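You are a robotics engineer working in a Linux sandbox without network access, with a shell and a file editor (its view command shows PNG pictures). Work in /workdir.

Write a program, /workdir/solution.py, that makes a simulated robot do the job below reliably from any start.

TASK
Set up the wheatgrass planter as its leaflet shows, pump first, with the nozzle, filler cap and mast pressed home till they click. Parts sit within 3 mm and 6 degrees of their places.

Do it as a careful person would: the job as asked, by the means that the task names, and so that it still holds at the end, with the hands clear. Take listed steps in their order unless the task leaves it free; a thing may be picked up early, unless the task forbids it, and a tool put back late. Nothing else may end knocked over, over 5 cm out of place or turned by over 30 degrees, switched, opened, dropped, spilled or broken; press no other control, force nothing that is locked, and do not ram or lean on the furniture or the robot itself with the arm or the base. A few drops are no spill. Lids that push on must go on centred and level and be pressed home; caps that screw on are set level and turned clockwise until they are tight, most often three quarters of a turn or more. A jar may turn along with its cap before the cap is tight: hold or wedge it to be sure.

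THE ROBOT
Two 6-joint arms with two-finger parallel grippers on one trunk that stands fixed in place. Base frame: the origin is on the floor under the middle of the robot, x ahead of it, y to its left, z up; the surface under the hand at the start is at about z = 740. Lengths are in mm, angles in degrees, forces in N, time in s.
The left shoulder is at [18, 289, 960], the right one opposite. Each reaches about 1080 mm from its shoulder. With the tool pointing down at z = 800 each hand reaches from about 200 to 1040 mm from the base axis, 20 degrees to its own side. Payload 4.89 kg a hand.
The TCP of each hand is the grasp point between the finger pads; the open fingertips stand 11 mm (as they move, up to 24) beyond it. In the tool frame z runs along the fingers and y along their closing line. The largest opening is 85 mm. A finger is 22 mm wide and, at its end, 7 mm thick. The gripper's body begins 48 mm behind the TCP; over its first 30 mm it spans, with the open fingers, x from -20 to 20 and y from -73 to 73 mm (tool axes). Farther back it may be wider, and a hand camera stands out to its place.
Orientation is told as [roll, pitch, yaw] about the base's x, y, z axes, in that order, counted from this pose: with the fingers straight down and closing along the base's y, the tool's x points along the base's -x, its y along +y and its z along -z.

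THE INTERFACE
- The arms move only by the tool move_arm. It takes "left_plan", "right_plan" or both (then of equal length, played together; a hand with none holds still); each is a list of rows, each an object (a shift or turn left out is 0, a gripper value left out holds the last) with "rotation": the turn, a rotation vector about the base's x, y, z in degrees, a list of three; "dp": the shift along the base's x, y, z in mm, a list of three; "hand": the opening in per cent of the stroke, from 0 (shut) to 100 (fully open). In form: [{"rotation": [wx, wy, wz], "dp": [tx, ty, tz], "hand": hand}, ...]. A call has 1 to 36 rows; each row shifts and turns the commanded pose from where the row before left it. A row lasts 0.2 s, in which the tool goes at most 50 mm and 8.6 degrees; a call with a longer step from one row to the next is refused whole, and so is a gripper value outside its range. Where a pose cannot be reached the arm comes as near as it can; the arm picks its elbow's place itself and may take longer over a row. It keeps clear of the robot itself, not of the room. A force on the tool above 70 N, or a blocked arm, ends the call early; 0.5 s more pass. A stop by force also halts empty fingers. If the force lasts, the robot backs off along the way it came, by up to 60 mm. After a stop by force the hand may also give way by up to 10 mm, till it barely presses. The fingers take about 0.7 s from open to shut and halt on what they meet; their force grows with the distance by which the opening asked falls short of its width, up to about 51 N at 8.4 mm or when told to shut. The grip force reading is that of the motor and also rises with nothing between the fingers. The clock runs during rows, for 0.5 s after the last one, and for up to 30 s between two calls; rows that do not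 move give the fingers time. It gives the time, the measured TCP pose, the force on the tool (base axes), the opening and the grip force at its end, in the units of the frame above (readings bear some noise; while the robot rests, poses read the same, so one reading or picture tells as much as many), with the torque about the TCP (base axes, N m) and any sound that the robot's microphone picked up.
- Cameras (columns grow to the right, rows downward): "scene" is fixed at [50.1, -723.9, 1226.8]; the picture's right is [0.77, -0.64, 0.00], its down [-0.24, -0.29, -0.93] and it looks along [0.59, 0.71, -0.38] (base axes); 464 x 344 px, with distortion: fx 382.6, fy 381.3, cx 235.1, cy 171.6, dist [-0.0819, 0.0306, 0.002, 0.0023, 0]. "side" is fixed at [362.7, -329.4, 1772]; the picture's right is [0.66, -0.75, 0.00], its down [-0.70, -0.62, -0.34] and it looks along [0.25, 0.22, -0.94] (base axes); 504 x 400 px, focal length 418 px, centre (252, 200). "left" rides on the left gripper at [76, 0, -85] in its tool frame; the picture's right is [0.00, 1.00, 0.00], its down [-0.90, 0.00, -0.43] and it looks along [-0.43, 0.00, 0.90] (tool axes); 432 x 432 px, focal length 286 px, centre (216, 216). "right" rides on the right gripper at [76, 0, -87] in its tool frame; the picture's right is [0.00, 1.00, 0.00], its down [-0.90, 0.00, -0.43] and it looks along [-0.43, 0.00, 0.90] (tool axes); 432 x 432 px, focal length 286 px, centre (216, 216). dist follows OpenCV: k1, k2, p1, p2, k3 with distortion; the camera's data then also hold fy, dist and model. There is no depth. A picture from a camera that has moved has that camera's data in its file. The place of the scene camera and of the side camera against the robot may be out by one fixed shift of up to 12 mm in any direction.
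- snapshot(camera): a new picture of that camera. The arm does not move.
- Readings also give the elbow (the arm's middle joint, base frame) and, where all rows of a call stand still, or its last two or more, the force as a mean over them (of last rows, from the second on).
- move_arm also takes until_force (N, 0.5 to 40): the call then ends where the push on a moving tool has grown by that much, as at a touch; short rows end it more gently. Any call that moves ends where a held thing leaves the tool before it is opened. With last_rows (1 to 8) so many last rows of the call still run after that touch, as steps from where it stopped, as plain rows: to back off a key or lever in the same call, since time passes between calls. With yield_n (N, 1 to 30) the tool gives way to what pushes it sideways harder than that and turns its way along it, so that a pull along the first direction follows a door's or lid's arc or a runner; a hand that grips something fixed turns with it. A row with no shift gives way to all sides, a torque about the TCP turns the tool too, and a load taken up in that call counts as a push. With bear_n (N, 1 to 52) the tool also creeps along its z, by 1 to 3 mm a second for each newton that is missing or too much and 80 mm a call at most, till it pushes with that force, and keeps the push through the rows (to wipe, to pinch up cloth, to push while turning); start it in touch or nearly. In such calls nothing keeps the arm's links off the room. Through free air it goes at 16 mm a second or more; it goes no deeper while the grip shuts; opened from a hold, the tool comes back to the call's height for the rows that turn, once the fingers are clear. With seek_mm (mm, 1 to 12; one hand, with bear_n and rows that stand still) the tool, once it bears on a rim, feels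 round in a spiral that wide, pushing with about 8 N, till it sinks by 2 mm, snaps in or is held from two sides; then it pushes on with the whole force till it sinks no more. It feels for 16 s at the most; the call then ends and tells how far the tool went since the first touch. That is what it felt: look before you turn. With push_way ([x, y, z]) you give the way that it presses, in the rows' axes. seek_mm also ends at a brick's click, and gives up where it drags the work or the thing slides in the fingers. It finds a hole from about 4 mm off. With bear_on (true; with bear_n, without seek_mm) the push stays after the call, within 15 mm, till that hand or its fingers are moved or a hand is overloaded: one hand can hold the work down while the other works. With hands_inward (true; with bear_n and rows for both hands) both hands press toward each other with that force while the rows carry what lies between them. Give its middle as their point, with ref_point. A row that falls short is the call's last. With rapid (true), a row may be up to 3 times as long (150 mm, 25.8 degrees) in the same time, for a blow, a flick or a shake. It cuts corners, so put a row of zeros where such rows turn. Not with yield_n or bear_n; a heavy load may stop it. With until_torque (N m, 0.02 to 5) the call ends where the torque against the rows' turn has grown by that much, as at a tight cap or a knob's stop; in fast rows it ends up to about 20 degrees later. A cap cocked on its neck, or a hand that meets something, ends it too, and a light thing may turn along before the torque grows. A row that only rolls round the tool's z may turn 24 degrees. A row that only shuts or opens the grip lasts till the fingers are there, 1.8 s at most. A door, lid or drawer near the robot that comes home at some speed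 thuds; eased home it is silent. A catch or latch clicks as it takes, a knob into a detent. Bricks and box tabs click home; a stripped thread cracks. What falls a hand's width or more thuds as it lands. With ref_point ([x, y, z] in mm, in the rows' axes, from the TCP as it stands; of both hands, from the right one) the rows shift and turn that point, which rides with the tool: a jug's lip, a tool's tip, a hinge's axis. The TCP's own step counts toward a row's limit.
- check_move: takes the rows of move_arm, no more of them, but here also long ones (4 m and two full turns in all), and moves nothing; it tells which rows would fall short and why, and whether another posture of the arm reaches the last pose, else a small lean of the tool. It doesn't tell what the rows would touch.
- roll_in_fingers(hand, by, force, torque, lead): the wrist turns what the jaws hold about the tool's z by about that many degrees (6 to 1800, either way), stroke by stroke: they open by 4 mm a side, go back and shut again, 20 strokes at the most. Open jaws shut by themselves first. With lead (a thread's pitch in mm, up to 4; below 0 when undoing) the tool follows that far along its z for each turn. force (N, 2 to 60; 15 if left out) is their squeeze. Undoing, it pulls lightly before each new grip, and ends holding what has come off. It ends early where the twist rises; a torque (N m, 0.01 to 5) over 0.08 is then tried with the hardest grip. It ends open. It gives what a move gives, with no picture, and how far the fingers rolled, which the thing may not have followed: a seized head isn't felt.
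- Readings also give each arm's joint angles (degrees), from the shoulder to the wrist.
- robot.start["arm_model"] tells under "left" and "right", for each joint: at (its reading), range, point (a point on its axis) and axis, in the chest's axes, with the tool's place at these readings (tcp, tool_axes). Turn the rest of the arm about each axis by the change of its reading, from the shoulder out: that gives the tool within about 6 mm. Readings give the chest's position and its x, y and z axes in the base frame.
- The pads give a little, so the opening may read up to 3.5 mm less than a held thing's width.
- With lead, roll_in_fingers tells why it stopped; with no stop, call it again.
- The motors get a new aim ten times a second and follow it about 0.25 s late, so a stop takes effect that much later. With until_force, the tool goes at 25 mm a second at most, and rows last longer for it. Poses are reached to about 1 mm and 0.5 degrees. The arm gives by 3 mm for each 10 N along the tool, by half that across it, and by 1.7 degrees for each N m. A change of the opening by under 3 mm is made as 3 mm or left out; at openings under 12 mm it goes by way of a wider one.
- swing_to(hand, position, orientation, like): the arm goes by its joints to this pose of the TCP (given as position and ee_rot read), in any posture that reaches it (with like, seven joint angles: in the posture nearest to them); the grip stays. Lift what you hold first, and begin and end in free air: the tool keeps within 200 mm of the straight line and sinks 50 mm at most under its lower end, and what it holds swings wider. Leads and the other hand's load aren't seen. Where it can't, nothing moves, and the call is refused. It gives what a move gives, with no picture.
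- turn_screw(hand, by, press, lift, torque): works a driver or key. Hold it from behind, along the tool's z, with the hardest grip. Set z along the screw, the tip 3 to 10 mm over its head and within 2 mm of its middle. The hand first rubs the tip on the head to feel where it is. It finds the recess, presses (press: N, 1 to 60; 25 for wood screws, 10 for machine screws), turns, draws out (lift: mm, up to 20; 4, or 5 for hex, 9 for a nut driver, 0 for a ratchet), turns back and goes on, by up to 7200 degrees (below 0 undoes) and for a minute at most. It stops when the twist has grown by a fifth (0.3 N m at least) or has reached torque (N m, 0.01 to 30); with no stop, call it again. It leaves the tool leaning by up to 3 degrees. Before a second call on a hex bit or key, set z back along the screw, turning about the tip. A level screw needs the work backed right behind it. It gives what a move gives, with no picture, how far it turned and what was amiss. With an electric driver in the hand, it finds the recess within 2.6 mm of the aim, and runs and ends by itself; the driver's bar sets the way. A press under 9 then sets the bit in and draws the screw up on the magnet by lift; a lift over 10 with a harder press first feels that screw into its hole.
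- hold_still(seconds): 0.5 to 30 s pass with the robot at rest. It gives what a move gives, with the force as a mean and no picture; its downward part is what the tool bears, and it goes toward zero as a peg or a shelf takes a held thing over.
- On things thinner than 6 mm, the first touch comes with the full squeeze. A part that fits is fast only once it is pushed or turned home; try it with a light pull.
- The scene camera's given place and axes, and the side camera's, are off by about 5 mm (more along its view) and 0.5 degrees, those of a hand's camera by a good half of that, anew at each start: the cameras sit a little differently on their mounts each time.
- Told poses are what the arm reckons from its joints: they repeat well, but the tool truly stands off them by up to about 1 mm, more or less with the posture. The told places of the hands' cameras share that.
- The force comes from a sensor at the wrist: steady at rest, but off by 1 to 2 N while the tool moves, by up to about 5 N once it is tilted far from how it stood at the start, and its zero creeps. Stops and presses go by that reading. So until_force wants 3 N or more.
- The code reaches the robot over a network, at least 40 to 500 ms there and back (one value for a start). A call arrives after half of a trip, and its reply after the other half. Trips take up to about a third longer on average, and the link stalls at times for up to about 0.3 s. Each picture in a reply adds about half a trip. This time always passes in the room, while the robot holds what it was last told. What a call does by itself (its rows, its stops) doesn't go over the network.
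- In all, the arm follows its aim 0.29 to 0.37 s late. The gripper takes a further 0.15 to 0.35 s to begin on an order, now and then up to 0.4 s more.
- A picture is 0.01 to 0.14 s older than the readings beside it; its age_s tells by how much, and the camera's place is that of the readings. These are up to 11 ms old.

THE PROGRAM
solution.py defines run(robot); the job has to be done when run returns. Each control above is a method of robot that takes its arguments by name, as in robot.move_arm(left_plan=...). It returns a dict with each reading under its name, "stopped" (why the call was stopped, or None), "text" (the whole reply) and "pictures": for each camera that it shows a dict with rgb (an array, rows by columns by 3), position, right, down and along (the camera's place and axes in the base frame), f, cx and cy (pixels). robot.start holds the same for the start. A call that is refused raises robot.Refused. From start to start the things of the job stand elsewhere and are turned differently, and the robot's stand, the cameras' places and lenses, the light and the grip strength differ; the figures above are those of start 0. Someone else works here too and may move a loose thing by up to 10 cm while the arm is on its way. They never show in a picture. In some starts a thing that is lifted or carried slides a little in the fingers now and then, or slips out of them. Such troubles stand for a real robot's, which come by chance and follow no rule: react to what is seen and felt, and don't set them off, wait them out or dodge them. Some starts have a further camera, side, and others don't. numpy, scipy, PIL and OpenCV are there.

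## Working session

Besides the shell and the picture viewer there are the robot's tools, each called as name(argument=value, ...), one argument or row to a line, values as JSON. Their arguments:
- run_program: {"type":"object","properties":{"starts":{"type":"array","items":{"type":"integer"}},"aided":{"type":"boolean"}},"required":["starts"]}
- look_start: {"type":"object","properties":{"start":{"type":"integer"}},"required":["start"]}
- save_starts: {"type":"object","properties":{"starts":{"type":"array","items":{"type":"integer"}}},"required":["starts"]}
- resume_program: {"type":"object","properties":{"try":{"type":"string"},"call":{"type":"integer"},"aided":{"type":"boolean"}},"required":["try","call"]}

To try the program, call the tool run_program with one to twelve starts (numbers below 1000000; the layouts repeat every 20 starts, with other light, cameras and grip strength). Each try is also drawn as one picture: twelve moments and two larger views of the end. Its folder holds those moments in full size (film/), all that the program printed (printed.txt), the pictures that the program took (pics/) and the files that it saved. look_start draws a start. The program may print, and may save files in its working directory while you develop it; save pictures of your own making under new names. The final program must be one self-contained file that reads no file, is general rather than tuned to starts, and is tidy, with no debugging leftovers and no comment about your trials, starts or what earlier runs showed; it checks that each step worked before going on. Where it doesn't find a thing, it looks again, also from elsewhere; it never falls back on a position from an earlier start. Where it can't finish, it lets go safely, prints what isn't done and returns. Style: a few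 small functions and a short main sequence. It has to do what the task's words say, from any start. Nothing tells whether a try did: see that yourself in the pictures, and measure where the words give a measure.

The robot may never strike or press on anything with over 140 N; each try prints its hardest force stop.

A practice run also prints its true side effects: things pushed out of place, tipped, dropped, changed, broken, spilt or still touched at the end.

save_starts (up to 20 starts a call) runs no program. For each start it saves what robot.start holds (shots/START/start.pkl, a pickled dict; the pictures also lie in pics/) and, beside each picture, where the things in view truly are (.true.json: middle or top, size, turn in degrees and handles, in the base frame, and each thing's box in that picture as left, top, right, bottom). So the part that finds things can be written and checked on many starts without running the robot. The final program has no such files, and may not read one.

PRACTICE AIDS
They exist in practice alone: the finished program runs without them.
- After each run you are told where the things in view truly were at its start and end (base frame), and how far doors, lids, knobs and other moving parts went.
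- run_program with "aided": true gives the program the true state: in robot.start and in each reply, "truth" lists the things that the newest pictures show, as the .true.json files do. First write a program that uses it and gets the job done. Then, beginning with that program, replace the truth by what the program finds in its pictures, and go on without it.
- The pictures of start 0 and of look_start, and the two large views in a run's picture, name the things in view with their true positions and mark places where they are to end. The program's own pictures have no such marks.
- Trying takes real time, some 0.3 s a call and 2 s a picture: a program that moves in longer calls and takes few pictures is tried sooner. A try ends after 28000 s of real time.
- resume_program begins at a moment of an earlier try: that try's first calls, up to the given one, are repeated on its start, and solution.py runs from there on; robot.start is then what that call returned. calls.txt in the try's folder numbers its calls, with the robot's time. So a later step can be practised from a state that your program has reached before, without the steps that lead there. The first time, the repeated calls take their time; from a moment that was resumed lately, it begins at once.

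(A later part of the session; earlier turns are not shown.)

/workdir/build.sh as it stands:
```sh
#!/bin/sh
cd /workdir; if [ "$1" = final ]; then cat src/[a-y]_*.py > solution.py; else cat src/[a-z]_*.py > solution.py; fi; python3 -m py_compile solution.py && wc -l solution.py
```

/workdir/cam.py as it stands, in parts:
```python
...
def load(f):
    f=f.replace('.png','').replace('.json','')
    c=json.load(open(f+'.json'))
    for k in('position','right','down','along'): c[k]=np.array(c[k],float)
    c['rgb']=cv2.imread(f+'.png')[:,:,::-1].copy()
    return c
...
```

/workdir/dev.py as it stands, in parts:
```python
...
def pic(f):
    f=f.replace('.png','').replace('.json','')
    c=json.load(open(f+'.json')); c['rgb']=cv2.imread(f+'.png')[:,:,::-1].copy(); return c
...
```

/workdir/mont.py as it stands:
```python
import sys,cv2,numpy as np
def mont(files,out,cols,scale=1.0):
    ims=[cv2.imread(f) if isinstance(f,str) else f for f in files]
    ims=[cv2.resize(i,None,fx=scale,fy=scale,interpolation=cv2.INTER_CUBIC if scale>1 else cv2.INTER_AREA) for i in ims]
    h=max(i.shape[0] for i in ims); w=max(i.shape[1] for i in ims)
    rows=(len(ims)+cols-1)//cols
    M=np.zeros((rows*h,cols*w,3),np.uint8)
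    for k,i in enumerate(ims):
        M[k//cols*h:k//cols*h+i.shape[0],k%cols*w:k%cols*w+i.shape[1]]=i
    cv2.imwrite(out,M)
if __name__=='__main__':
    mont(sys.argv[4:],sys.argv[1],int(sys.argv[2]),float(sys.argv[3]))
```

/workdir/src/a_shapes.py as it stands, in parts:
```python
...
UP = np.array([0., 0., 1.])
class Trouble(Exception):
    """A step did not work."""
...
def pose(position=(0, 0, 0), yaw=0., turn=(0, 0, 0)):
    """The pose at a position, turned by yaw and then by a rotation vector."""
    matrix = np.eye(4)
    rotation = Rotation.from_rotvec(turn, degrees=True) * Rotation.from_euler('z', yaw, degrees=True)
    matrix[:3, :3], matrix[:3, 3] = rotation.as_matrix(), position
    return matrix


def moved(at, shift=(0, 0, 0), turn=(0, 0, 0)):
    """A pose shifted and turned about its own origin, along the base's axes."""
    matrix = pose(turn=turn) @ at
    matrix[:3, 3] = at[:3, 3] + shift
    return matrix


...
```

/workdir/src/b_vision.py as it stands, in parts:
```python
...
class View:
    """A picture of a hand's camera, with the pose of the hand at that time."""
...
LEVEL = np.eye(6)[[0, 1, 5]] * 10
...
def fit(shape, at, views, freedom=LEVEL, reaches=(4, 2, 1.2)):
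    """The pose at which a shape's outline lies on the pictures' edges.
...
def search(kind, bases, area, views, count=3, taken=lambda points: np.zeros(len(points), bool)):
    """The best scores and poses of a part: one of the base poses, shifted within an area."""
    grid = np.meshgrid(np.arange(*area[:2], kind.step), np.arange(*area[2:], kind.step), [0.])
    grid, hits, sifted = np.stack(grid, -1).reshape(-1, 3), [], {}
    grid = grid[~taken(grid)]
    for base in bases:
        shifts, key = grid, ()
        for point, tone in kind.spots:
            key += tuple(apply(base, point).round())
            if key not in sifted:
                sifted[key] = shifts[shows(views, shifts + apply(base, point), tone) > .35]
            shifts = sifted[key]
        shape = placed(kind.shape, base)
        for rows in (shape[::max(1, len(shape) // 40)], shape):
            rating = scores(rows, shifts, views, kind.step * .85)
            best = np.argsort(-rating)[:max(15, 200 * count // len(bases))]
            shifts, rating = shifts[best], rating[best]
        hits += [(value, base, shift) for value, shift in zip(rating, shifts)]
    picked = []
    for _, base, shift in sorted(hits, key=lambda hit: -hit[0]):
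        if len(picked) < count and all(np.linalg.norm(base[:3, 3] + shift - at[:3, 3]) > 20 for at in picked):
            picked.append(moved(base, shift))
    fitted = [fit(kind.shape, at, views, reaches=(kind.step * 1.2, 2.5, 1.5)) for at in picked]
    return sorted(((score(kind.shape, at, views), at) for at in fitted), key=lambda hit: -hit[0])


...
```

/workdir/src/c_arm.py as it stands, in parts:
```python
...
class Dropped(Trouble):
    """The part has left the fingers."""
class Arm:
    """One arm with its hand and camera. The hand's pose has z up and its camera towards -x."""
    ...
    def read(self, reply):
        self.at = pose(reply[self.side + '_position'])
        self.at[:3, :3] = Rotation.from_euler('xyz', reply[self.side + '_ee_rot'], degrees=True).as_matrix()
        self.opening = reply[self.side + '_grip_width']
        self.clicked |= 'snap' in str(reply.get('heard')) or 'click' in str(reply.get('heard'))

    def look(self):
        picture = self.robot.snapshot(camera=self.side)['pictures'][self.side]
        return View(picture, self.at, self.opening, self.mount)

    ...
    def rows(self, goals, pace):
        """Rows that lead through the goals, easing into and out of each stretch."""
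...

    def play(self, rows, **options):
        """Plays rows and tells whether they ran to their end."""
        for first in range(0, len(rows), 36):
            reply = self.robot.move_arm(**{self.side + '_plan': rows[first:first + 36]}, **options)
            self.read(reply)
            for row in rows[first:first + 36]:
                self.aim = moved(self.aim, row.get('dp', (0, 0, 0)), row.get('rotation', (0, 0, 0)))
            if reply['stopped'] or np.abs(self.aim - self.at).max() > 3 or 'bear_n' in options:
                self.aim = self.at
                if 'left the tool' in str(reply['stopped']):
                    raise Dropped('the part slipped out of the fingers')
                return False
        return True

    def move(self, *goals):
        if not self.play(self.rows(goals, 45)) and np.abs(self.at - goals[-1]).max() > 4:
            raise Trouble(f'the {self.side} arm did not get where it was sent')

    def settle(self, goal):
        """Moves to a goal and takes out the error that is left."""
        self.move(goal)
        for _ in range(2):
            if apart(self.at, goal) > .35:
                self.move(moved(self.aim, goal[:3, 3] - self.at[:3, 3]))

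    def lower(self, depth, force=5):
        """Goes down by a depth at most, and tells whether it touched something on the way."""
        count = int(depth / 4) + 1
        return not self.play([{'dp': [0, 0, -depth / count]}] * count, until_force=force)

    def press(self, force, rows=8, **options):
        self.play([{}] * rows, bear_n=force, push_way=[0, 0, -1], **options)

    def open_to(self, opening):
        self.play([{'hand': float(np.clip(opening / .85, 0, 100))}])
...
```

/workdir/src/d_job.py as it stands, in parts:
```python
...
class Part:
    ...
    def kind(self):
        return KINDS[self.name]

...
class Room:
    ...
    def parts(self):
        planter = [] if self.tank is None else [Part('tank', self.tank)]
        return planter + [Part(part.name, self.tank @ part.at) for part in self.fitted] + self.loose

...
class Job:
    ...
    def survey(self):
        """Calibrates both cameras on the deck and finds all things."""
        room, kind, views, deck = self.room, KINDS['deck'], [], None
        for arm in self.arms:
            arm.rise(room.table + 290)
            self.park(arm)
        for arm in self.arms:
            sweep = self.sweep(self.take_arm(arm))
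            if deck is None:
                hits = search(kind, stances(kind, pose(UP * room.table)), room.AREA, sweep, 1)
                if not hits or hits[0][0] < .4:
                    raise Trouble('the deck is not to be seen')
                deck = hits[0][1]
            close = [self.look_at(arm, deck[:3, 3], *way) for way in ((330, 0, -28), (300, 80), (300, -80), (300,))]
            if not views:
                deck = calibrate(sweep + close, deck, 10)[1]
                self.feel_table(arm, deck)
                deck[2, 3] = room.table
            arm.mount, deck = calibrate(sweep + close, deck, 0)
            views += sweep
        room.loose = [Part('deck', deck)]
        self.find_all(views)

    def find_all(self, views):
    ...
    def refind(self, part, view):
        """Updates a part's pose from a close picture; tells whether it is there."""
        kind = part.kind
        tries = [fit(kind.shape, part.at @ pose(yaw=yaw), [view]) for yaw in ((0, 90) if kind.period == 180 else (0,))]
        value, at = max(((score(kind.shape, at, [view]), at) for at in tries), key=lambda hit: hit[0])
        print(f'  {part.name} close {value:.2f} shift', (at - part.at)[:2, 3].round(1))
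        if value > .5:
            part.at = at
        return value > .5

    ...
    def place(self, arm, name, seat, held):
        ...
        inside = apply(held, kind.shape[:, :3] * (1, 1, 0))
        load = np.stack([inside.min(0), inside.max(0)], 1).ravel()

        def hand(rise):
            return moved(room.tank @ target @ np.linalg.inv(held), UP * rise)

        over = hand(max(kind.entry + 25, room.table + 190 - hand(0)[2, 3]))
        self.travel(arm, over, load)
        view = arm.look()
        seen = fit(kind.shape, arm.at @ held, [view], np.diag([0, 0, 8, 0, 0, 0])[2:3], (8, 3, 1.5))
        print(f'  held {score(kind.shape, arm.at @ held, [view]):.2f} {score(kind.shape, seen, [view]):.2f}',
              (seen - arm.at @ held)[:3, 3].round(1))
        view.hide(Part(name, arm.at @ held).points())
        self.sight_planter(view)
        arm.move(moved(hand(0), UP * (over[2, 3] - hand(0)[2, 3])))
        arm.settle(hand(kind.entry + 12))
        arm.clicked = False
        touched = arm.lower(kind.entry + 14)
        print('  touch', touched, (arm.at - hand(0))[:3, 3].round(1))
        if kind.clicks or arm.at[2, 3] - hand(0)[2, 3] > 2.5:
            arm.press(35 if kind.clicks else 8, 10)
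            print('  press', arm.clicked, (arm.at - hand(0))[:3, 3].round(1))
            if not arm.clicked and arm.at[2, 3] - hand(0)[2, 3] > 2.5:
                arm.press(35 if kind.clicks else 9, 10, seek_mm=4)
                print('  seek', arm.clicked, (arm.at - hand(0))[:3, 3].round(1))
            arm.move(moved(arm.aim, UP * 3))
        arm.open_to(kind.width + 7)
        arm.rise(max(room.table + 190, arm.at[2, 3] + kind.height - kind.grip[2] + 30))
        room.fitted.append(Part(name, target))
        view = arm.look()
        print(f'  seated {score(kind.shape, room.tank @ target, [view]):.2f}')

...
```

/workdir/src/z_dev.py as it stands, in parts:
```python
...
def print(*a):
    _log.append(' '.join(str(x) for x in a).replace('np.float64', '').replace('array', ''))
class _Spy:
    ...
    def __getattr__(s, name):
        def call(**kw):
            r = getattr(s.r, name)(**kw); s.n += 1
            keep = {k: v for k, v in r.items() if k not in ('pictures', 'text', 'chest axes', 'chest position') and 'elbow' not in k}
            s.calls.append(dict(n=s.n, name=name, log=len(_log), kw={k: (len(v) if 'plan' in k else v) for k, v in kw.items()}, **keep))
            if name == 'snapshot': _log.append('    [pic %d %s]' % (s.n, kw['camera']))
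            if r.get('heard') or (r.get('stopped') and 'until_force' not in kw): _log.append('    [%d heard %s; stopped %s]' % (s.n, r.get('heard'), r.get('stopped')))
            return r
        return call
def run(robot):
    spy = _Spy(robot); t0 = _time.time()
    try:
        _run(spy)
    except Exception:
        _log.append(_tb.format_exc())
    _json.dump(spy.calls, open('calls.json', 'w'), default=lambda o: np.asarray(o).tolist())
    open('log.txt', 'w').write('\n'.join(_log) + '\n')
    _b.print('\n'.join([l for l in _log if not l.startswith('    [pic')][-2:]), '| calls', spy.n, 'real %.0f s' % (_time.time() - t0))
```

run_program(
  starts=[21,22],
  aided=true,
)

```text
start 21: the program ran to its end; ended at 177 s after 80 calls; force stops 0; side effects: none; picture: runs/010_start21/film.png
truly, at the start (base frame, mm): black water pump middle [838.0, -164.0, 759.0], turned -122.0 degrees; teal planter deck middle [791.0, 48.0, 755.0], turned -96.0 degrees; black net pot middle [467.0, -3.0, 761.0], turned -3.0 degrees; brown seed pod middle [855.0, -240.0, 764.0], turned -101.0 degrees; clear dome middle [365.0, 220.0, 757.0], turned -108.0 degrees; black net pot middle [382.0, -26.0, 761.0], turned 130.0 degrees; brown seed pod middle [658.0, -186.0, 764.0], turned 69.0 degrees; clear dome middle [453.0, 86.0, 757.0], turned 86.0 degrees; black net pot middle [392.0, -263.0, 761.0], turned -45.0 degrees; brown seed pod middle [657.0, -273.0, 764.0], turned -47.0 degrees; clear dome middle [597.0, 283.0, 757.0], turned -65.0 degrees; black net pot middle [537.0, -248.0, 761.0], turned -44.0 degrees; brown seed pod middle [438.0, -169.0, 764.0], turned -90.0 degrees; clear dome middle [820.0, 237.0, 757.0], turned 111.0 degrees;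 red level float middle [581.0, -173.0, 767.0], turned 53.0 degrees; white lamp hood middle [870.0, 350.0, 750.0], turned -180.0 degrees
truly, at the end (base frame, mm): black water pump middle [602.0, 50.0, 764.0], turned -90.0 degrees; teal planter deck middle [791.0, 48.0, 755.0], turned -96.0 degrees; black net pot middle [467.0, -3.0, 761.0], turned -3.0 degrees; brown seed pod middle [855.0, -240.0, 764.0], turned -101.0 degrees; clear dome middle [365.0, 220.0, 757.0], turned -108.0 degrees; black net pot middle [382.0, -26.0, 761.0], turned 130.0 degrees; brown seed pod middle [658.0, -186.0, 764.0], turned 69.0 degrees; clear dome middle [453.0, 86.0, 757.0], turned 86.0 degrees; black net pot middle [392.0, -263.0, 761.0], turned -45.0 degrees; brown seed pod middle [657.0, -273.0, 764.0], turned -47.0 degrees; clear dome middle [597.0, 283.0, 757.0], turned -65.0 degrees; black net pot middle [537.0, -248.0, 761.0], turned -44.0 degrees; brown seed pod middle [438.0, -169.0, 764.0], turned -90.0 degrees; clear dome middle [820.0, 237.0, 757.0], turned 111.0 degrees; red level float middle [581.0, -173.0, 767.0], turned 53.0 degrees; white lamp hood middle [870.0, 350.0, 750.0], turned -180.0 degrees
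  press True [ 0.7  0.9 -2.6]
Not done: the right arm did not get where it was sent | calls 80 real 166 s

start 22: the program ran to its end; ended at 159 s after 80 calls; force stops 0; side effects: none; picture: runs/010_start22/film.png
truly, at the start (base frame, mm): black water pump middle [720.0, -200.0, 759.0], turned -148.0 degrees; teal planter deck middle [789.0, -19.0, 755.0], turned -91.0 degrees; black net pot middle [505.0, -151.0, 761.0], turned -74.0 degrees; brown seed pod middle [808.0, -200.0, 764.0], turned -28.0 degrees; clear dome middle [684.0, 309.0, 757.0], turned -46.0 degrees; black net pot middle [585.0, -207.0, 761.0], turned -92.0 degrees; brown seed pod middle [454.0, -213.0, 764.0], turned 112.0 degrees; clear dome middle [705.0, 200.0, 757.0], turned -99.0 degrees; black net pot middle [503.0, 35.0, 761.0], turned 166.0 degrees; brown seed pod middle [647.0, -215.0, 764.0], turned -130.0 degrees; clear dome middle [622.0, 216.0, 757.0], turned -67.0 degrees; black net pot middle [462.0, -42.0, 761.0], turned 88.0 degrees; brown seed pod middle [401.0, -194.0, 764.0], turned 6.0 degrees; clear dome middle [534.0, 253.0, 757.0], turned 24.0 degrees; red level float middle [573.0, -279.0, 767.0], turned -60.0 degrees; white lamp hood middle [870.0, 314.0, 750.0], turned 164.0 degrees
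truly, at the end (base frame, mm): black water pump middle [601.0, 0.0, 764.0], turned -90.0 degrees; teal planter deck middle [790.0, -19.0, 755.0], turned -91.0 degrees; black net pot middle [505.0, -151.0, 761.0], turned -74.0 degrees; brown seed pod middle [808.0, -200.0, 764.0], turned -28.0 degrees; clear dome middle [684.0, 309.0, 757.0], turned -46.0 degrees; black net pot middle [585.0, -207.0, 761.0], turned -92.0 degrees; brown seed pod middle [454.0, -213.0, 764.0], turned 112.0 degrees; clear dome middle [705.0, 200.0, 757.0], turned -99.0 degrees; black net pot middle [503.0, 35.0, 761.0], turned 166.0 degrees; brown seed pod middle [647.0, -215.0, 764.0], turned -130.0 degrees; clear dome middle [622.0, 216.0, 757.0], turned -67.0 degrees; black net pot middle [462.0, -42.0, 761.0], turned 88.0 degrees; brown seed pod middle [401.0, -194.0, 764.0], turned 6.0 degrees; clear dome middle [534.0, 253.0, 757.0], turned 24.0 degrees; red level float middle [573.0, -279.0, 767.0], turned -60.0 degrees; white lamp hood middle [870.0, 314.0, 750.0], turned 164.0 degrees
  press True [ 1.5  0.4 -4.6]
Not done: the right arm did not get where it was sent | calls 80 real 144 s
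```

```bash
cd /workdir && cat > calls.py <<'E'
import json,sys
C=json.load(open(sys.argv[1]+'/calls.json')); a,b=int(sys.argv[2]),int(sys.argv[3])
for c in C[a-1:b]:
    if c['name']=='snapshot': print(c['n'],'snap',c['kw']['camera'],c.get('time')); continue
    h='left' if any('left' in k for k in c['kw']) else 'right'
    print(c['n'],h[0],{k.replace(h+'_plan','n'):v for k,v in c['kw'].items() if k!='push_way'},c[h+'_position'],c[h+'_ee_rot'],'F',c[h+'_ft_force'],'w',c[h+'_grip_width'],c[h+'_finger_force'],c.get('heard') or '',(c['stopped'] or '')[:40],c['time'])
E
cat runs/010_start21/log.txt | grep -v '\[pic' ; python3 calls.py runs/010_start21 50 80; grep -v '\[pic' runs/010_start22/log.txt;  python3 calls.py runs/010_start22 72 80
```

```text
mast 0.76 0.32 0.25
hood 0.86 0.53 0.49
pot 1.00 0.98 0.87 0.86 0.44 0.38
pod 0.80 0.74 0.68 0.65 0.40 0.26
dome 1.00 0.91 0.78 0.48 0.34 0.29
float 0.95 0.32 0.24
cap 1.00 0.32 0.22
nozzle 0.97 0.26 0.26
pump 0.77 0.55 0.29
pump (-24, 0, 5)
  pump close 0.79 shift [0.1 0.3]
  held 0.78 1.00 [ 0.   0.  -1.7]
  planter 0.59 shift [ 0.6 -0.3] 0.1
  touch False [0.2 0.1 0.1]
  seated 0.49
nozzle (-24, 0, 33)
  nozzle close 0.95 shift [0.8 1.4]
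  held 0.68 0.41 [ 0.   0.  -0.8]
  planter 0.68 shift [-0.3  0.1] 0.0
  touch True [ 0.1 -0.  11.1]
    [75 heard snap; stopped None]
  press True [ 0.7  0.9 -2.6]
Not done: the right arm did not get where it was sent
50 r {'n': 19} [601.7, 48.6, 928.7] [0.2, 0.1, 0.1] F [1.2, -1.0, -0.8] w 35.9 21.0   125.3
51 snap right None
52 r {'n': 1} [603.1, 48.3, 929.2] [0.2, 0.1, 0.0] F [0.6, -0.2, -1.0] w 35.9 21.0   126.4
53 r {'n': 5} [603.1, 48.5, 796.3] [0.2, 0.1, 0.0] F [0.2, -0.4, -0.3] w 35.9 20.7   128.2
54 r {'n': 1} [600.7, 48.4, 796.8] [0.2, 0.1, 0.0] F [0.5, -0.8, -1.1] w 35.9 21.0   129.1
55 r {'n': 1} [601.7, 48.9, 796.6] [0.2, 0.1, 0.0] F [0.3, -0.1, -0.9] w 35.9 21.1   130.1
56 r {'n': 6, 'until_force': 5} [601.6, 48.7, 779.0] [0.2, 0.0, 0.0] F [0.0, -0.9, 3.4] w 35.9 21.1   132.1
57 r {'n': 1} [601.7, 48.9, 776.8] [0.2, 0.0, 0.0] F [0.3, -0.6, 0.6] w 43.1 0.0   133.9
58 r {'n': 6} [601.4, 48.8, 929.4] [0.2, 0.0, 0.0] F [0.5, -0.4, 0.0] w 43.1 0.0   135.8
59 snap right None
60 r {'n': 1} [601.5, 48.9, 929.3] [0.2, 0.0, 0.0] F [0.6, -0.3, 0.2] w 37.2 0.0   137.8
61 r {'n': 25} [763.0, -325.3, 799.3] [0.2, 0.0, -99.2] F [0.5, -0.8, 0.3] w 37.2 0.0   143.6
62 snap right None
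63 r {'n': 3} [763.4, -323.8, 799.7] [0.3, 0.0, -114.1] F [1.0, -0.6, 0.2] w 37.2 0.1   145.1
64 r {'n': 1} [762.9, -323.2, 799.4] [0.2, 0.0, -114.1] F [1.0, -0.5, 0.2] w 37.2 0.0   146.0
65 r {'n': 1} [761.8, -323.6, 799.5] [0.2, 0.0, -114.1] F [0.8, -0.7, -0.2] w 37.2 0.1   147.0
66 r {'n': 8, 'until_force': 5} [762.3, -323.7, 770.7] [0.3, 0.0, -114.1] F [0.7, -0.8, 0.2] w 37.2 0.2   149.4
67 r {'n': 1} [762.2, -323.7, 770.6] [0.3, 0.0, -114.6] F [0.6, -0.6, -0.1] w 21.7 29.7   151.1
68 r {'n': 30} [602.4, 48.2, 929.7] [0.2, 0.1, -0.1] F [0.7, -0.8, -0.5] w 21.7 29.8   158.0
69 snap right None
70 r {'n': 1} [602.4, 48.2, 929.8] [0.2, 0.1, -0.1] F [0.9, -0.7, -0.1] w 21.7 29.3   159.1
71 r {'n': 4} [602.7, 48.3, 825.7] [0.3, 0.0, -0.1] F [0.5, -0.2, 0.0] w 21.7 30.3   160.7
72 r {'n': 1} [601.2, 48.2, 825.8] [0.3, 0.1, -0.1] F [1.0, -0.3, 0.0] w 21.7 30.2   161.6
73 r {'n': 1} [602.1, 48.9, 825.6] [0.2, 0.1, -0.1] F [0.7, -0.2, 0.1] w 21.7 30.2   162.6
74 r {'n': 7, 'until_force': 5} [601.6, 48.7, 814.7] [0.2, 0.1, -0.1] F [0.0, -0.6, 0.5] w 21.7 30.2  stopped in row 5 (right hand): the force 164.2
75 r {'n': 10, 'bear_n': 35} [602.2, 49.6, 801.0] [0.3, -0.3, -0.1] F [-5.6, -4.6, 29.1] w 21.7 30.0 snap  167.0
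76 r {'n': 1} [602.2, 49.6, 800.9] [0.5, -0.3, -0.1] F [-3.0, -3.0, 21.4] w 21.7 29.3   168.2
77 r {'n': 1} [602.0, 49.4, 799.9] [0.4, -0.4, -0.1] F [0.7, -0.2, -0.1] w 28.3 0.2   169.9
78 r {'n': 5} [601.4, 49.2, 918.5] [0.2, 0.0, -0.1] F [0.2, -1.0, -0.5] w 28.3 0.0   171.7
79 r {'n': 2} [601.1, 49.1, 969.2] [0.2, 0.0, -0.1] F [0.5, -0.3, -1.0] w 28.3 0.0   172.8
80 r {'n': 18} [430.6, -430.5, 1039.1] [0.3, 0.0, -0.1] F [0.6, 0.0, -0.6] w 28.3 0.1   177.2
mast 0.70 0.47 0.32
hood 0.79 0.47 0.30
pot 0.89 0.84 0.84 0.83 0.57 0.41
pod 0.92 0.87 0.86 0.84 0.31 0.30
dome 0.90 0.87 0.83 0.82 0.35 0.16
float 0.97 0.58 0.47
cap 0.96 0.40 0.32
nozzle 0.99 0.44 0.07
pump 0.69 0.51 0.27
pump (-24, 0, 5)
  pump close 0.69 shift [-0.4  0.1]
  held 0.75 1.00 [ 0.   0.  -2.5]
  planter 0.76 shift [-0.1 -0.3] 0.0
  touch True [ 0.9  0.2 -0. ]
  seated 0.45
nozzle (-24, 0, 33)
  nozzle close 1.00 shift [-0.3  0.2]
  held 0.69 0.95 [ 0.   0.  -4.1]
  planter 0.74 shift [ 0.4 -0. ] 0.0
  touch True [0.3 0.1 7.5]
    [75 heard snap; stopped None]
  press True [ 1.5  0.4 -4.6]
Not done: the right arm did not get where it was sent
72 r {'n': 1} [600.6, -0.6, 826.2] [-0.3, -0.3, 0.1] F [-0.1, -0.4, 0.8] w 21.6 38.5   144.7
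73 r {'n': 1} [600.7, -0.6, 826.2] [-0.3, -0.3, 0.1] F [0.0, -0.5, 0.5] w 21.6 38.9   145.6
74 r {'n': 7, 'until_force': 5} [600.9, -0.9, 811.5] [-0.3, -0.3, 0.1] F [-0.1, -0.5, -0.5] w 21.6 38.5  stopped in row 7 (right hand): the force 147.5
75 r {'n': 10, 'bear_n': 35} [602.1, -0.6, 799.4] [0.0, -0.9, 0.0] F [-2.6, -2.2, 30.0] w 21.6 38.3 snap  150.2
76 r {'n': 1} [602.2, -0.6, 799.4] [0.1, -0.8, 0.0] F [-1.6, -0.9, 23.0] w 21.6 37.7   151.0
77 r {'n': 1} [602.2, -0.6, 799.5] [0.0, -0.8, 0.0] F [-0.1, 0.0, 0.0] w 28.0 0.1   152.7
78 r {'n': 5} [600.5, -1.1, 915.7] [0.0, -0.1, 0.0] F [-0.5, -0.3, -0.5] w 28.0 0.1   154.4
79 r {'n': 2} [600.4, -1.3, 971.0] [0.0, -0.1, 0.0] F [-0.5, -0.5, -0.4] w 28.0 0.2   155.4
80 r {'n': 16} [429.9, -430.2, 1040.7] [0.0, -0.1, 0.0] F [0.0, 0.3, 0.4] w 28.0 0.1   159.3
```

```bash
cd /workdir && python3 - <<'E'
z=open('src/z_dev.py').read()
z=z.replace("kw={k: (len(v) if 'plan' in k else v) for k, v in kw.items()}, **keep))","kw={k: (len(v) if 'plan' in k else v) for k, v in kw.items()},\n                dp=[np.sum([r.get('dp', (0, 0, 0)) for r in v], 0).round(2) for k, v in kw.items() if 'plan' in k], **keep))")
z=z.replace("def run(robot):\n    spy","""import pickle as _pk
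_views = []
_look = Arm.look
def _look2(self):
    v = _look(self); _views.append(dict(n=self.robot.n, side=self.side, hand=self.at, opening=self.opening, mount=self.mount, room=_pk.dumps([(p.name, p.at) for p in _job[0].room.parts()]), table=_job[0].room.table)); return v
Arm.look = _look2
_job = []
_init = Job.__init__
def _init2(self, robot):
    _init(self, robot); _job.append(self)
Job.__init__ = _init2
def run(robot):
    spy""")
z=z.replace("    open('log.txt'","    _pk.dump(dict(views=_views, mounts={a.side: a.mount for a in _job[0].arms}, clutter=_job[0].room.clutter, table=_job[0].room.table), open('views.pkl', 'wb'))\n    open('log.txt'")
open('src/z_dev.py','w').write(z)
E
cat >> dev.py <<'E'
import pickle
class Run:
    def __init__(s,d):
        s.d=d=glob.glob(f'/workdir/runs/{d}*')[0]; s.calls=json.load(open(d+'/calls.json')); s.p=pickle.load(open(d+'/views.pkl','rb')); s.V={v['n']:v for v in s.p['views']}
    def view(s,n):
        m=s.V[n]; c=pic(f"{s.d}/pics/{n:03d}_{m['side']}"); v=View(c,m['hand'],m['opening'],s.p['mounts'][m['side']]); v.rgb=c['rgb']; v.parts=pickle.loads(m['room']); v.truth=s.calls[n-1].get('truth'); v.n=n; return v
E
P=runs/010_start22/pics; ls $P | grep png | tr '\n' ' '; python3 mont.py v/a.png 3 1.1 $(ls $P/*.png | tail -5) runs/010_start21/pics/069_right.png
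```

```text
000_left.png 000_right.png 000_scene.png 000_side.png 006_left.png 008_left.png 011_left.png 013_left.png 016_left.png 018_left.png 022_left.png 024_left.png 035_right.png 037_right.png 040_right.png 042_right.png 044_right.png 047_right.png 050_right.png 052_right.png 056_right.png 065_right.png 075_right.png 079_right.png 087_right.png [ WARN:0@0.039] global loadsave.cpp:275 findDecoder imread_('runs/010_start21/pics/069_right.png'): can't open/read file: check file path/integrity
Traceback (most recent call last):
  File "/workdir/mont.py", line 12, in <module>
    mont(sys.argv[4:],sys.argv[1],int(sys.argv[2]),float(sys.argv[3]))
    ~~~~^^^^^^^^^^^^^^^^^^^^^^^^^^^^^^^^^^^^^^^^^^^^^^^^^^^^^^^^^^^^^^
  File "/workdir/mont.py", line 4, in mont
    ims=[cv2.resize(i,None,fx=scale,fy=scale,interpolation=cv2.INTER_CUBIC if scale>1 else cv2.INTER_AREA) for i in ims]
         ~~~~~~~~~~^^^^^^^^^^^^^^^^^^^^^^^^^^^^^^^^^^^^^^^^^^^^^^^^^^^^^^^^^^^^^^^^^^^^^^^^^^^^^^^^^^^^^^^
cv2.error: OpenCV(4.12.0) /io/opencv/modules/imgproc/src/resize.cpp:4208: error: (-215:Assertion failed) !ssize.empty() in function 'resize'
```

View /workdir/v/a.png

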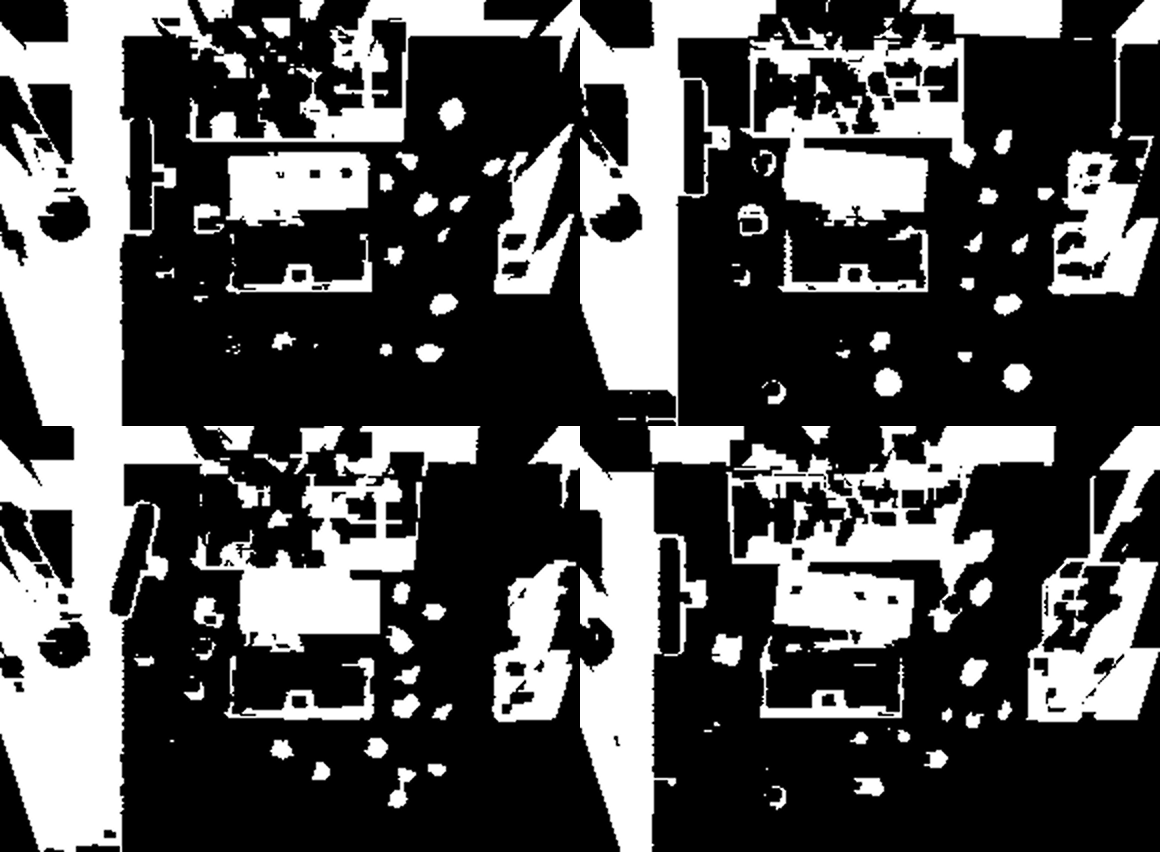

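```bash
cd /workdir && python3 - <<'E'
d=open('dev.py').read()
d=d.replace("""c=pic(f"{s.d}/pics/{n:03d}_{m['side']}")""","""c=pic([f for f in sorted(glob.glob(s.d+'/pics/*.png'),key=lambda f:int(os.path.basename(f).split('_')[0])) if '/000_' not in f][list(s.V).index(n)])""")
open('dev.py','w').write(d)
c=open('src/c_arm.py').read()
i=c.index('    def play'); j=c.index('    def settle')
c=c[:i]+'''    def play(self, rows, **options):
        """Plays rows; gives why they were stopped, if they were."""
        for first in range(0, len(rows), 36):
            reply = self.robot.move_arm(**{self.side + '_plan': rows[first:first + 36]}, **options)
            self.read(reply)
            for row in rows[first:first + 36]:
                self.aim = moved(self.aim, row.get('dp', (0, 0, 0)), row.get('rotation', (0, 0, 0)))
            astray = np.abs(self.aim - self.at).max() > 4
            if reply['stopped'] or astray or 'bear_n' in options:
                self.aim = moved(self.at, -UP * .3 * max(self.force, 0))    # the arm gives under a load
            if 'left the tool' in str(reply['stopped']):
                raise Dropped('the part slipped out of the fingers')
            if reply['stopped'] or astray:
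                return reply['stopped'] or 'fell short'

    def move(self, *goals):
        if self.play(self.rows(goals, 45)) and 4 < np.abs(self.at - goals[-1]).max() < 25:
            self.play(self.rows(goals[-1:], 45))
        if np.abs(self.at - goals[-1]).max() > 5:
            raise Trouble(f'the {self.side} arm did not get where it was sent')

'''+c[j:]
c=c.replace("return not self.play([{'dp': [0, 0, -depth / count]}] * count, until_force=force)","return bool(self.play([{'dp': [0, 0, -depth / count]}] * count, until_force=force))")
c=c.replace("""push_way=[0, 0, -1], **options)
""","""push_way=[0, 0, -1], **options)
        self.play(self.rows([self.at], 45))
""")
c=c.replace("        self.opening = reply[self.side + '_grip_width']\n","        self.opening, self.force = reply[self.side + '_grip_width'], reply[self.side + '_ft_force'][2]\n")
open('src/c_arm.py','w').write(c)
b=open('src/b_vision.py').read()
b=b.replace("""    fitted = [fit(kind.shape, at, views, reaches=(kind.step * 1.2, 2.5, 1.5)) for at in picked]""","""    fitted = [fit(kind.shape, at, views, LEVEL[:3 if kind.period else 2], (kind.step * 1.2, 2.5, 1.5)) for at in picked]""")
open('src/b_vision.py','w').write(b)
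j=open('src/d_job.py').read()
j=j.replace("fit(kind.shape, part.at @ pose(yaw=yaw), [view]) for","fit(kind.shape, part.at @ pose(yaw=yaw), [view], LEVEL[:3 if kind.period else 2]) for")
j=j.replace("            arm.move(moved(arm.aim, UP * 3))\n","")
j=j.replace("        room.loose = [Part('deck', deck)]\n","        room.loose = [Part('deck', deck)]\n        print('table %.1f' % room.table, *[arm.mount.round(1) for arm in self.arms])\n")
j=j.replace("        view = arm.look()\n        seen =","        view = arm.look()\n        print('  HELD', held.round(3).tolist())\n        seen =")
open('src/d_job.py','w').write(j)
E
./build.sh
```

```text
956 solution.py
```

run_program(
  starts=[21,22],
  aided=true,
)

```text
start 21: the program ran to its end; ended at 692 s after 385 calls; force stops 0; side effects: none; picture: runs/011_start21/film.png
truly, at the start (base frame, mm): black water pump middle [838.0, -164.0, 759.0], turned -122.0 degrees; teal planter deck middle [791.0, 48.0, 755.0], turned -96.0 degrees; black net pot middle [467.0, -3.0, 761.0], turned -3.0 degrees; brown seed pod middle [855.0, -240.0, 764.0], turned -101.0 degrees; clear dome middle [365.0, 220.0, 757.0], turned -108.0 degrees; black net pot middle [382.0, -26.0, 761.0], turned 130.0 degrees; brown seed pod middle [658.0, -186.0, 764.0], turned 69.0 degrees; clear dome middle [453.0, 86.0, 757.0], turned 86.0 degrees; black net pot middle [392.0, -263.0, 761.0], turned -45.0 degrees; brown seed pod middle [657.0, -273.0, 764.0], turned -47.0 degrees; clear dome middle [597.0, 283.0, 757.0], turned -65.0 degrees; black net pot middle [537.0, -248.0, 761.0], turned -44.0 degrees; brown seed pod middle [438.0, -169.0, 764.0], turned -90.0 degrees; clear dome middle [820.0, 237.0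, 757.0], turned 111.0 degrees; red level float middle [581.0, -173.0, 767.0], turned 53.0 degrees; white lamp hood middle [870.0, 350.0, 750.0], turned -180.0 degrees
truly, at the end (base frame, mm): black water pump middle [603.0, 51.0, 764.0], turned -90.0 degrees; teal planter deck middle [626.0, 50.0, 817.0], turned -90.0 degrees; black net pot middle [641.0, 146.0, 801.0], turned -3.0 degrees; brown seed pod middle [640.0, 18.0, 807.0], turned -100.0 degrees; clear dome middle [641.0, 18.0, 830.0], turned -62.0 degrees; black net pot middle [641.0, 82.0, 801.0], turned 128.0 degrees; brown seed pod middle [641.0, 82.0, 807.0], turned 67.0 degrees; clear dome middle [640.0, -47.0, 830.0], turned 85.0 degrees; black net pot middle [640.0, -46.0, 801.0], turned -45.0 degrees; brown seed pod middle [640.0, -45.0, 807.0], turned -47.0 degrees; clear dome middle [641.0, 146.0, 830.0], turned -35.0 degrees; black net pot middle [641.0, 18.0, 801.0], turned -44.0 degrees; brown seed pod middle [641.0, 146.0, 807.0], turned -90.0 degrees; clear dome middle [640.0, 82.0, 830.0], turned 61.0 degrees; red level float middle [595.0, -14.0, 799.0], turned 47.0 degrees; white lamp hood middle [662.0, 50.0, 920.0], turned -90.0 degrees
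  seek False [1.4 1.6 6.6]
  seated 0.60 | calls 385 real 920 s

start 22: the program ran to its end; ended at 650 s after 388 calls; force stops 0; side effects: none; picture: runs/011_start22/film.png
truly, at the start (base frame, mm): black water pump middle [720.0, -200.0, 759.0], turned -148.0 degrees; teal planter deck middle [789.0, -19.0, 755.0], turned -91.0 degrees; black net pot middle [505.0, -151.0, 761.0], turned -74.0 degrees; brown seed pod middle [808.0, -200.0, 764.0], turned -28.0 degrees; clear dome middle [684.0, 309.0, 757.0], turned -46.0 degrees; black net pot middle [585.0, -207.0, 761.0], turned -92.0 degrees; brown seed pod middle [454.0, -213.0, 764.0], turned 112.0 degrees; clear dome middle [705.0, 200.0, 757.0], turned -99.0 degrees; black net pot middle [503.0, 35.0, 761.0], turned 166.0 degrees; brown seed pod middle [647.0, -215.0, 764.0], turned -130.0 degrees; clear dome middle [622.0, 216.0, 757.0], turned -67.0 degrees; black net pot middle [462.0, -42.0, 761.0], turned 88.0 degrees; brown seed pod middle [401.0, -194.0, 764.0], turned 6.0 degrees; clear dome middle [534.0, 253.0, 757.0], turned 24.0 degrees; red level float middle [573.0, -279.0, 767.0], turned -60.0 degrees; white lamp hood middle [870.0, 314.0, 750.0], turned 164.0 degrees
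truly, at the end (base frame, mm): black water pump middle [603.0, 2.0, 764.0], turned -91.0 degrees; teal planter deck middle [626.0, 1.0, 817.0], turned -91.0 degrees; black net pot middle [641.0, -32.0, 801.0], turned -75.0 degrees; brown seed pod middle [641.0, 32.0, 807.0], turned -29.0 degrees; clear dome middle [641.0, 96.0, 830.0], turned -167.0 degrees; black net pot middle [640.0, -96.0, 801.0], turned -92.0 degrees; brown seed pod middle [640.0, -32.0, 807.0], turned 111.0 degrees; clear dome middle [640.0, -95.0, 830.0], turned -109.0 degrees; black net pot middle [641.0, 97.0, 801.0], turned 165.0 degrees; brown seed pod middle [639.0, -95.0, 807.0], turned -131.0 degrees; clear dome middle [640.0, -31.0, 830.0], turned 33.0 degrees; black net pot middle [641.0, 32.0, 801.0], turned 87.0 degrees; brown seed pod middle [642.0, 96.0, 807.0], turned 5.0 degrees; clear dome middle [641.0, 32.0, 830.0], turned -6.0 degrees; red level float middle [594.0, -63.0, 799.0], turned -61.0 degrees; white lamp hood middle [662.0, 1.0, 920.0], turned -91.0 degrees
  seek False [0.4 1.  6.8]
  seated 0.16 | calls 388 real 831 s
```

```bash
cd /workdir && cat > lg.sh <<'E'
#!/bin/sh
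# compact log: one line per part
grep -v -e '\[pic' -e HELD /workdir/runs/$1*/log.txt | sed 's/  */ /g; s/\[ /[/g; s/; stopped None//' | awk '/^[a-zA-Z]/{printf "\n%s",$0;next}{printf " |%s",$0}'; echo
E
chmod +x lg.sh; ./lg.sh 011_start21; ./lg.sh 011_start22
```

```text
table 739.6 [-1. 0.5 0.2 0.1 0.2 0.2] [1.7 -0. 0.7 0.2 -0.1 -0.1]
mast 0.77 0.30 0.25
hood 0.88 0.54 0.50
pot 0.99 0.98 0.86 0.86 0.43 0.37
pod 0.83 0.76 0.70 0.65 0.41 0.29
dome 1.00 0.90 0.78 0.49 0.30 0.27
float 0.99 0.33 0.32
cap 1.00 0.38 0.27
nozzle 0.97 0.28 0.16
pump 0.75 0.56 0.35
pump (-24, 0, 5) | pump close 0.77 shift [0.1 0.1] | held 0.77 1.00 [0. 0. -2.1] | planter 0.59 shift [0.2 -0.2] 0.0 | touch False [0.4 0.4 0.2] | seated 0.37
nozzle (-24, 0, 33) | nozzle close 0.98 shift [1.1 1.7] | held 0.66 0.98 [0. 0. -3.1] | planter 0.66 shift [0.1 -0. ] -0.0 | touch True [1. 0.3 8.1] | [74 heard snap] | press True [1.5 0.7 -3.9] | seated 0.90
deck (0, 0, 62) | deck close 1.00 shift [-0.2 -0.3] | held 0.97 0.97 [0. 0. 1.4] | planter 0.00 shift [0. 0.] -0.0 | touch True [-0.1 -0.4 5.3] | press False [-0.1 0.1 0.1] | seated 1.00
pot (14, -96, 40) | pot close 0.98 shift [-0.1 0.6] | held 0.35 0.67 [0. 0. -5.7] | planter 0.91 shift [0.5 0.3] 0.0 | touch True [0.2 -0.3 5.8] | press False [0.3 -0.1 5.8] | seek False [-0.5 -1.4 1.5] | seated 0.60
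pot (14, -32, 40) | pot close 0.96 shift [0.3 0.7] | held 0.65 0.66 [0. 0. 0.2] | planter 1.00 shift [-0.8 -0.5] 0.0 | touch True [0.4 -0.2 -0.4] | seated 0.59
pot (14, 32, 40) | pot close 0.96 shift [-0.2 -0.1] | held 0.63 0.63 [0. 0. 0.1] | planter 0.99 shift [0.3 -0.2] 0.0 | touch True [0.1 0.7 -0.5] | seated 0.90
pot (14, 96, 40) | pot close 0.91 shift [0.4 0.3] | held 0.69 0.69 [0. 0. -0.9] | planter 0.97 shift [-0.2 0.1] 0.1 | touch True [-0.1 0.8 -0.1] | seated 0.93
pod (14, -96, 43) | pod close 0.84 shift [-0.8 0.8] | held 0.66 0.67 [0. 0. 0.1] | planter 0.91 shift [0. -0.] 0.0 | touch True [0. 0.7 0.5] | seated 0.14
pod (14, -32, 43) | pod close 0.94 shift [-0.8 0.7] | held 0.63 0.63 [0. 0. -0.2] | planter 0.99 shift [-0.2 -0. ] 0.0 | touch True [-0.4 -0.6 1.7] | seated 0.18
pod (14, 32, 43) | pod close 0.84 shift [-0.8 0.6] | held 0.59 0.64 [0. 0. 0.3] | planter 1.00 shift [0.3 -0.2] -0.0 | touch True [-0. 0.5 0.6] | seated 0.18
pod (14, 96, 43) | pod close 0.93 shift [-0.6 0.2] | held 0.70 0.70 [0. 0. 0.3] | planter 0.94 shift [0.3 0.3] 0.1 | touch True [-0.4 0.2 1. ] | seated 0.20
dome (14, -96, 73) | dome close 0.84 shift [-0.6 -0.4] | held 0.31 0.35 [0. 0. 0.3] | planter 0.93 shift [-0.6 -0.1] 0.1 | touch False [-0.3 -0.3 -0.3] | seated 0.22
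dome (14, -32, 73) | dome close 0.85 shift [-0.5 0.4] | held 0.43 0.38 [0. 0. -0.1] | planter 1.00 shift [0.2 0.5] 0.1 | touch True [-0.2 0.6 -0.5] | seated 0.38
dome (14, 32, 73) | dome close 0.75 shift [0.5 -0.7] | held 0.45 0.42 [0. 0. -0.5] | planter 0.96 shift [-0.3 -0. ] 0.2 | touch False [0.2 -0.3 -0. ] | seated 0.39
dome (14, 96, 73) | dome close 0.79 shift [-0. -0.5] | held 0.45 0.48 [0. 0. -1.1] | planter 0.96 shift [0.5 -0.3] 0.2 | touch True [0.3 0.3 -0.2] | seated 0.26
float (-32, -64, 32) | float close 0.94 shift [-0.6 0.5] | held 1.00 1.00 [0. 0. 0.5] | planter 0.80 shift [0.2 -0.2] 0.2 | touch True [0.1 -0.1 0.1] | seated 0.77
cap (-32, 64, 62) | cap close 1.00 shift [-0.1 0.6] | held 0.87 0.87 [0. 0. -0.8] | planter 0.64 shift [-0.1 -0. ] 0.1 | touch True [0.1 0.9 1.4] | [339 heard snap] | press True [0.5 0.8 -2.5] | seated 0.87
mast (69, 0, 21) | mast close 0.70 shift [-0.2 -0.1] | held 0.05 0.05 [0. 0. 0.3] | planter 0.87 shift [-0.3 0.3] 0.2 | touch True [0.2 0.2 7.2] | [360 heard snap] | press True [0.7 0.4 5.4] | seated 0.11
hood (69, 0, 163.4) | hood close 0.93 shift [-1.3 -0.1] | held 0.89 0.88 [0. 0. -1.7] | planter 0.39 shift [0.2 0.1] 0.2 | touch True [0.7 0.3 6.6] | press False [0.7 0.3 6.6] | [380 heard None; stopped stopped in row 10 (left hand): it sank and bears again, or is held from two sides; the commanded pose is now the measured one] | seek False [1.4 1.6 6.6] | seated 0.60

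table 740.3 [1.3 0.3 3. 0.2 0.4 0.1] [-0.3 0.6 -1.1 0.2 -0.1 -0.2]
mast 0.71 0.46 0.37
hood 0.81 0.49 0.33
pot 0.88 0.85 0.83 0.82 0.50 0.44
pod 0.93 0.88 0.88 0.86 0.34 0.28
dome 0.91 0.85 0.83 0.81 0.42 0.17
float 0.96 0.53 0.51
cap 0.97 0.41 0.31
nozzle 1.00 0.42 0.16
pump 0.69 0.50 0.22
pump (-24, 0, 5) | pump close 0.68 shift [-0.1 -0.4] | held 0.77 1.00 [0. 0. -2.6] | planter 0.72 shift [-0. -0.5] 0.0 | touch True [0.4 -0.1 5.1] | press False [0.7 0.1 0. ] | seated 0.47
nozzle (-24, 0, 33) | nozzle close 0.98 shift [-0.8 1.1] | held 0.69 0.69 [0. 0. 1.1] | planter 0.74 shift [-0.4 0.3] 0.0 | touch True [0.3 -0. 7.1] | [76 heard snap] | press True [1.8 1. -5. ] | seated 0.98
deck (0, 0, 62) | deck close 1.00 shift [-0.4 0.4] | held 1.00 0.99 [0. 0. -1.4] | planter 0.00 shift [0. 0.] 0.0 | touch True [0.7 0.3 -0.1] | seated 1.00
pot (14, -96, 40) | pot close 0.00 shift [0. 0.] | hunt pot [((0.79), ([521., -243.])), ((0.31), ([517., -225.]))] | pot close 0.91 shift [-0.2 0.1] | held 0.69 0.69 [0. 0. 0.3] | planter 0.95 shift [0.2 -0.3] -0.1 | touch True [0.6 -0.2 -0.3] | seated 0.60
pot (14, -32, 40) | pot close 0.93 shift [-0.3 0.2] | held 0.70 0.72 [0. 0. -0.1] | planter 0.99 shift [0.1 -0.1] -0.0 | touch True [0.8 -0.1 0. ] | seated 0.52
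pot (14, 32, 40) | pot close 0.98 shift [-0. 0.3] | held 0.70 0.70 [0. 0. -0.] | planter 0.96 shift [0. -0.2] -0.0 | touch True [0.4 -0.2 -0.1] | seated 0.81
pot (14, 96, 40) | pot close 0.96 shift [-0.1 -0.1] | held 0.69 0.69 [0. 0. -0.4] | planter 0.96 shift [0.1 0.1] 0.0 | touch True [0.1 0.2 -0.2] | seated 0.98
pod (14, -96, 43) | pod close 0.98 shift [-0.5 0.2] | held 0.69 0.63 [0. 0. -0.4] | planter 0.93 shift [-0.2 0.2] 0.0 | touch True [-0.2 -0.1 0.5] | seated 0.19
pod (14, -32, 43) | pod close 0.92 shift [-0.2 0.7] | held 0.63 0.63 [0. 0. 0.] | planter 0.99 shift [-0.1 -0.2] -0.0 | touch True [0.1 -0. 0.2] | seated 0.13
pod (14, 32, 43) | pod close 0.97 shift [-0.9 0.1] | held 0.63 0.61 [0. 0. -0.3] | planter 0.97 shift [0.3 -0.1] -0.0 | touch True [0.4 -0.2 1.3] | seated 0.22
pod (14, 96, 43) | pod close 0.98 shift [-0.3 -0.1] | held 0.63 0.62 [0. 0. -0.3] | planter 0.95 shift [-0.3 0.2] -0.1 | touch True [0. -0.2 0.4] | seated 0.21
dome (14, -96, 73) | dome close 0.85 shift [-0.2 -0.3] | held 0.38 0.37 [0. 0. -0.1] | planter 0.94 shift [0.8 0.2] 0.0 | touch True [-0.2 -0.1 -0.2] | seated 0.10
dome (14, -32, 73) | dome close 0.55 shift [-0.5 0.3] | held 0.30 0.25 [0. 0. -0.2] | planter 1.00 shift [-0.1 -0.2] 0.0 | touch True [0. 0. -0.2] | seated 0.15
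dome (14, 32, 73) | dome close 0.72 shift [-0.4 -0.3] | held 0.29 0.29 [0. 0. -0.1] | planter 0.97 shift [-0.2 0.3] -0.0 | touch True [-0.1 -0.1 -0.1] | seated 0.25
dome (14, 96, 73) | dome close 0.91 shift [0.7 -0.6] | held 0.50 0.48 [0. 0. -0.3] | planter 0.90 shift [0. 0.] -0.0 | touch True [-0.3 -0.4 -0.2] | seated 0.23
float (-32, -64, 32) | float close 0.98 shift [-0.6 0.4] | held 0.94 0.94 [0. 0. -0.2] | planter 0.79 shift [-0.2 -0.3] 0.1 | touch True [-0.4 0.2 0.1] | seated 0.91
cap (-32, 64, 62) | cap close 1.00 shift [0.2 0.2] | held 0.99 0.99 [0. 0. -0.3] | planter 0.65 shift [-0.4 0. ] -0.0 | touch True [0.2 0.2 1.2] | [340 heard snap] | press True [0.5 0.5 -2.9] | seated 0.87
mast (69, 0, 21) | mast close 0.74 shift [-0.9 0.2] | held 0.05 0.05 [0. 0. -0.7] | planter 0.94 shift [0.5 0.3] -0.0 | touch True [0.1 0.2 7.7] | [361 heard snap] | press True [0.4 -0.1 5.7] | seated 0.14
hood (69, 0, 163.4) | hood close 0.64 shift [-0.2 0.4] | held 0.28 0.24 [0. 0. 0.8] | planter 0.48 shift [0.9 0.1] -0.1 | touch True [-0.1 -0.3 23.8] | press False [-0.4 0.1 23.5] | [383 heard None; stopped stopped in row 10 (left hand): it sank and bears again, or is held from two sides; the commanded pose is now the measured one] | seek False [0.4 1. 6.8] | seated 0.16
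```

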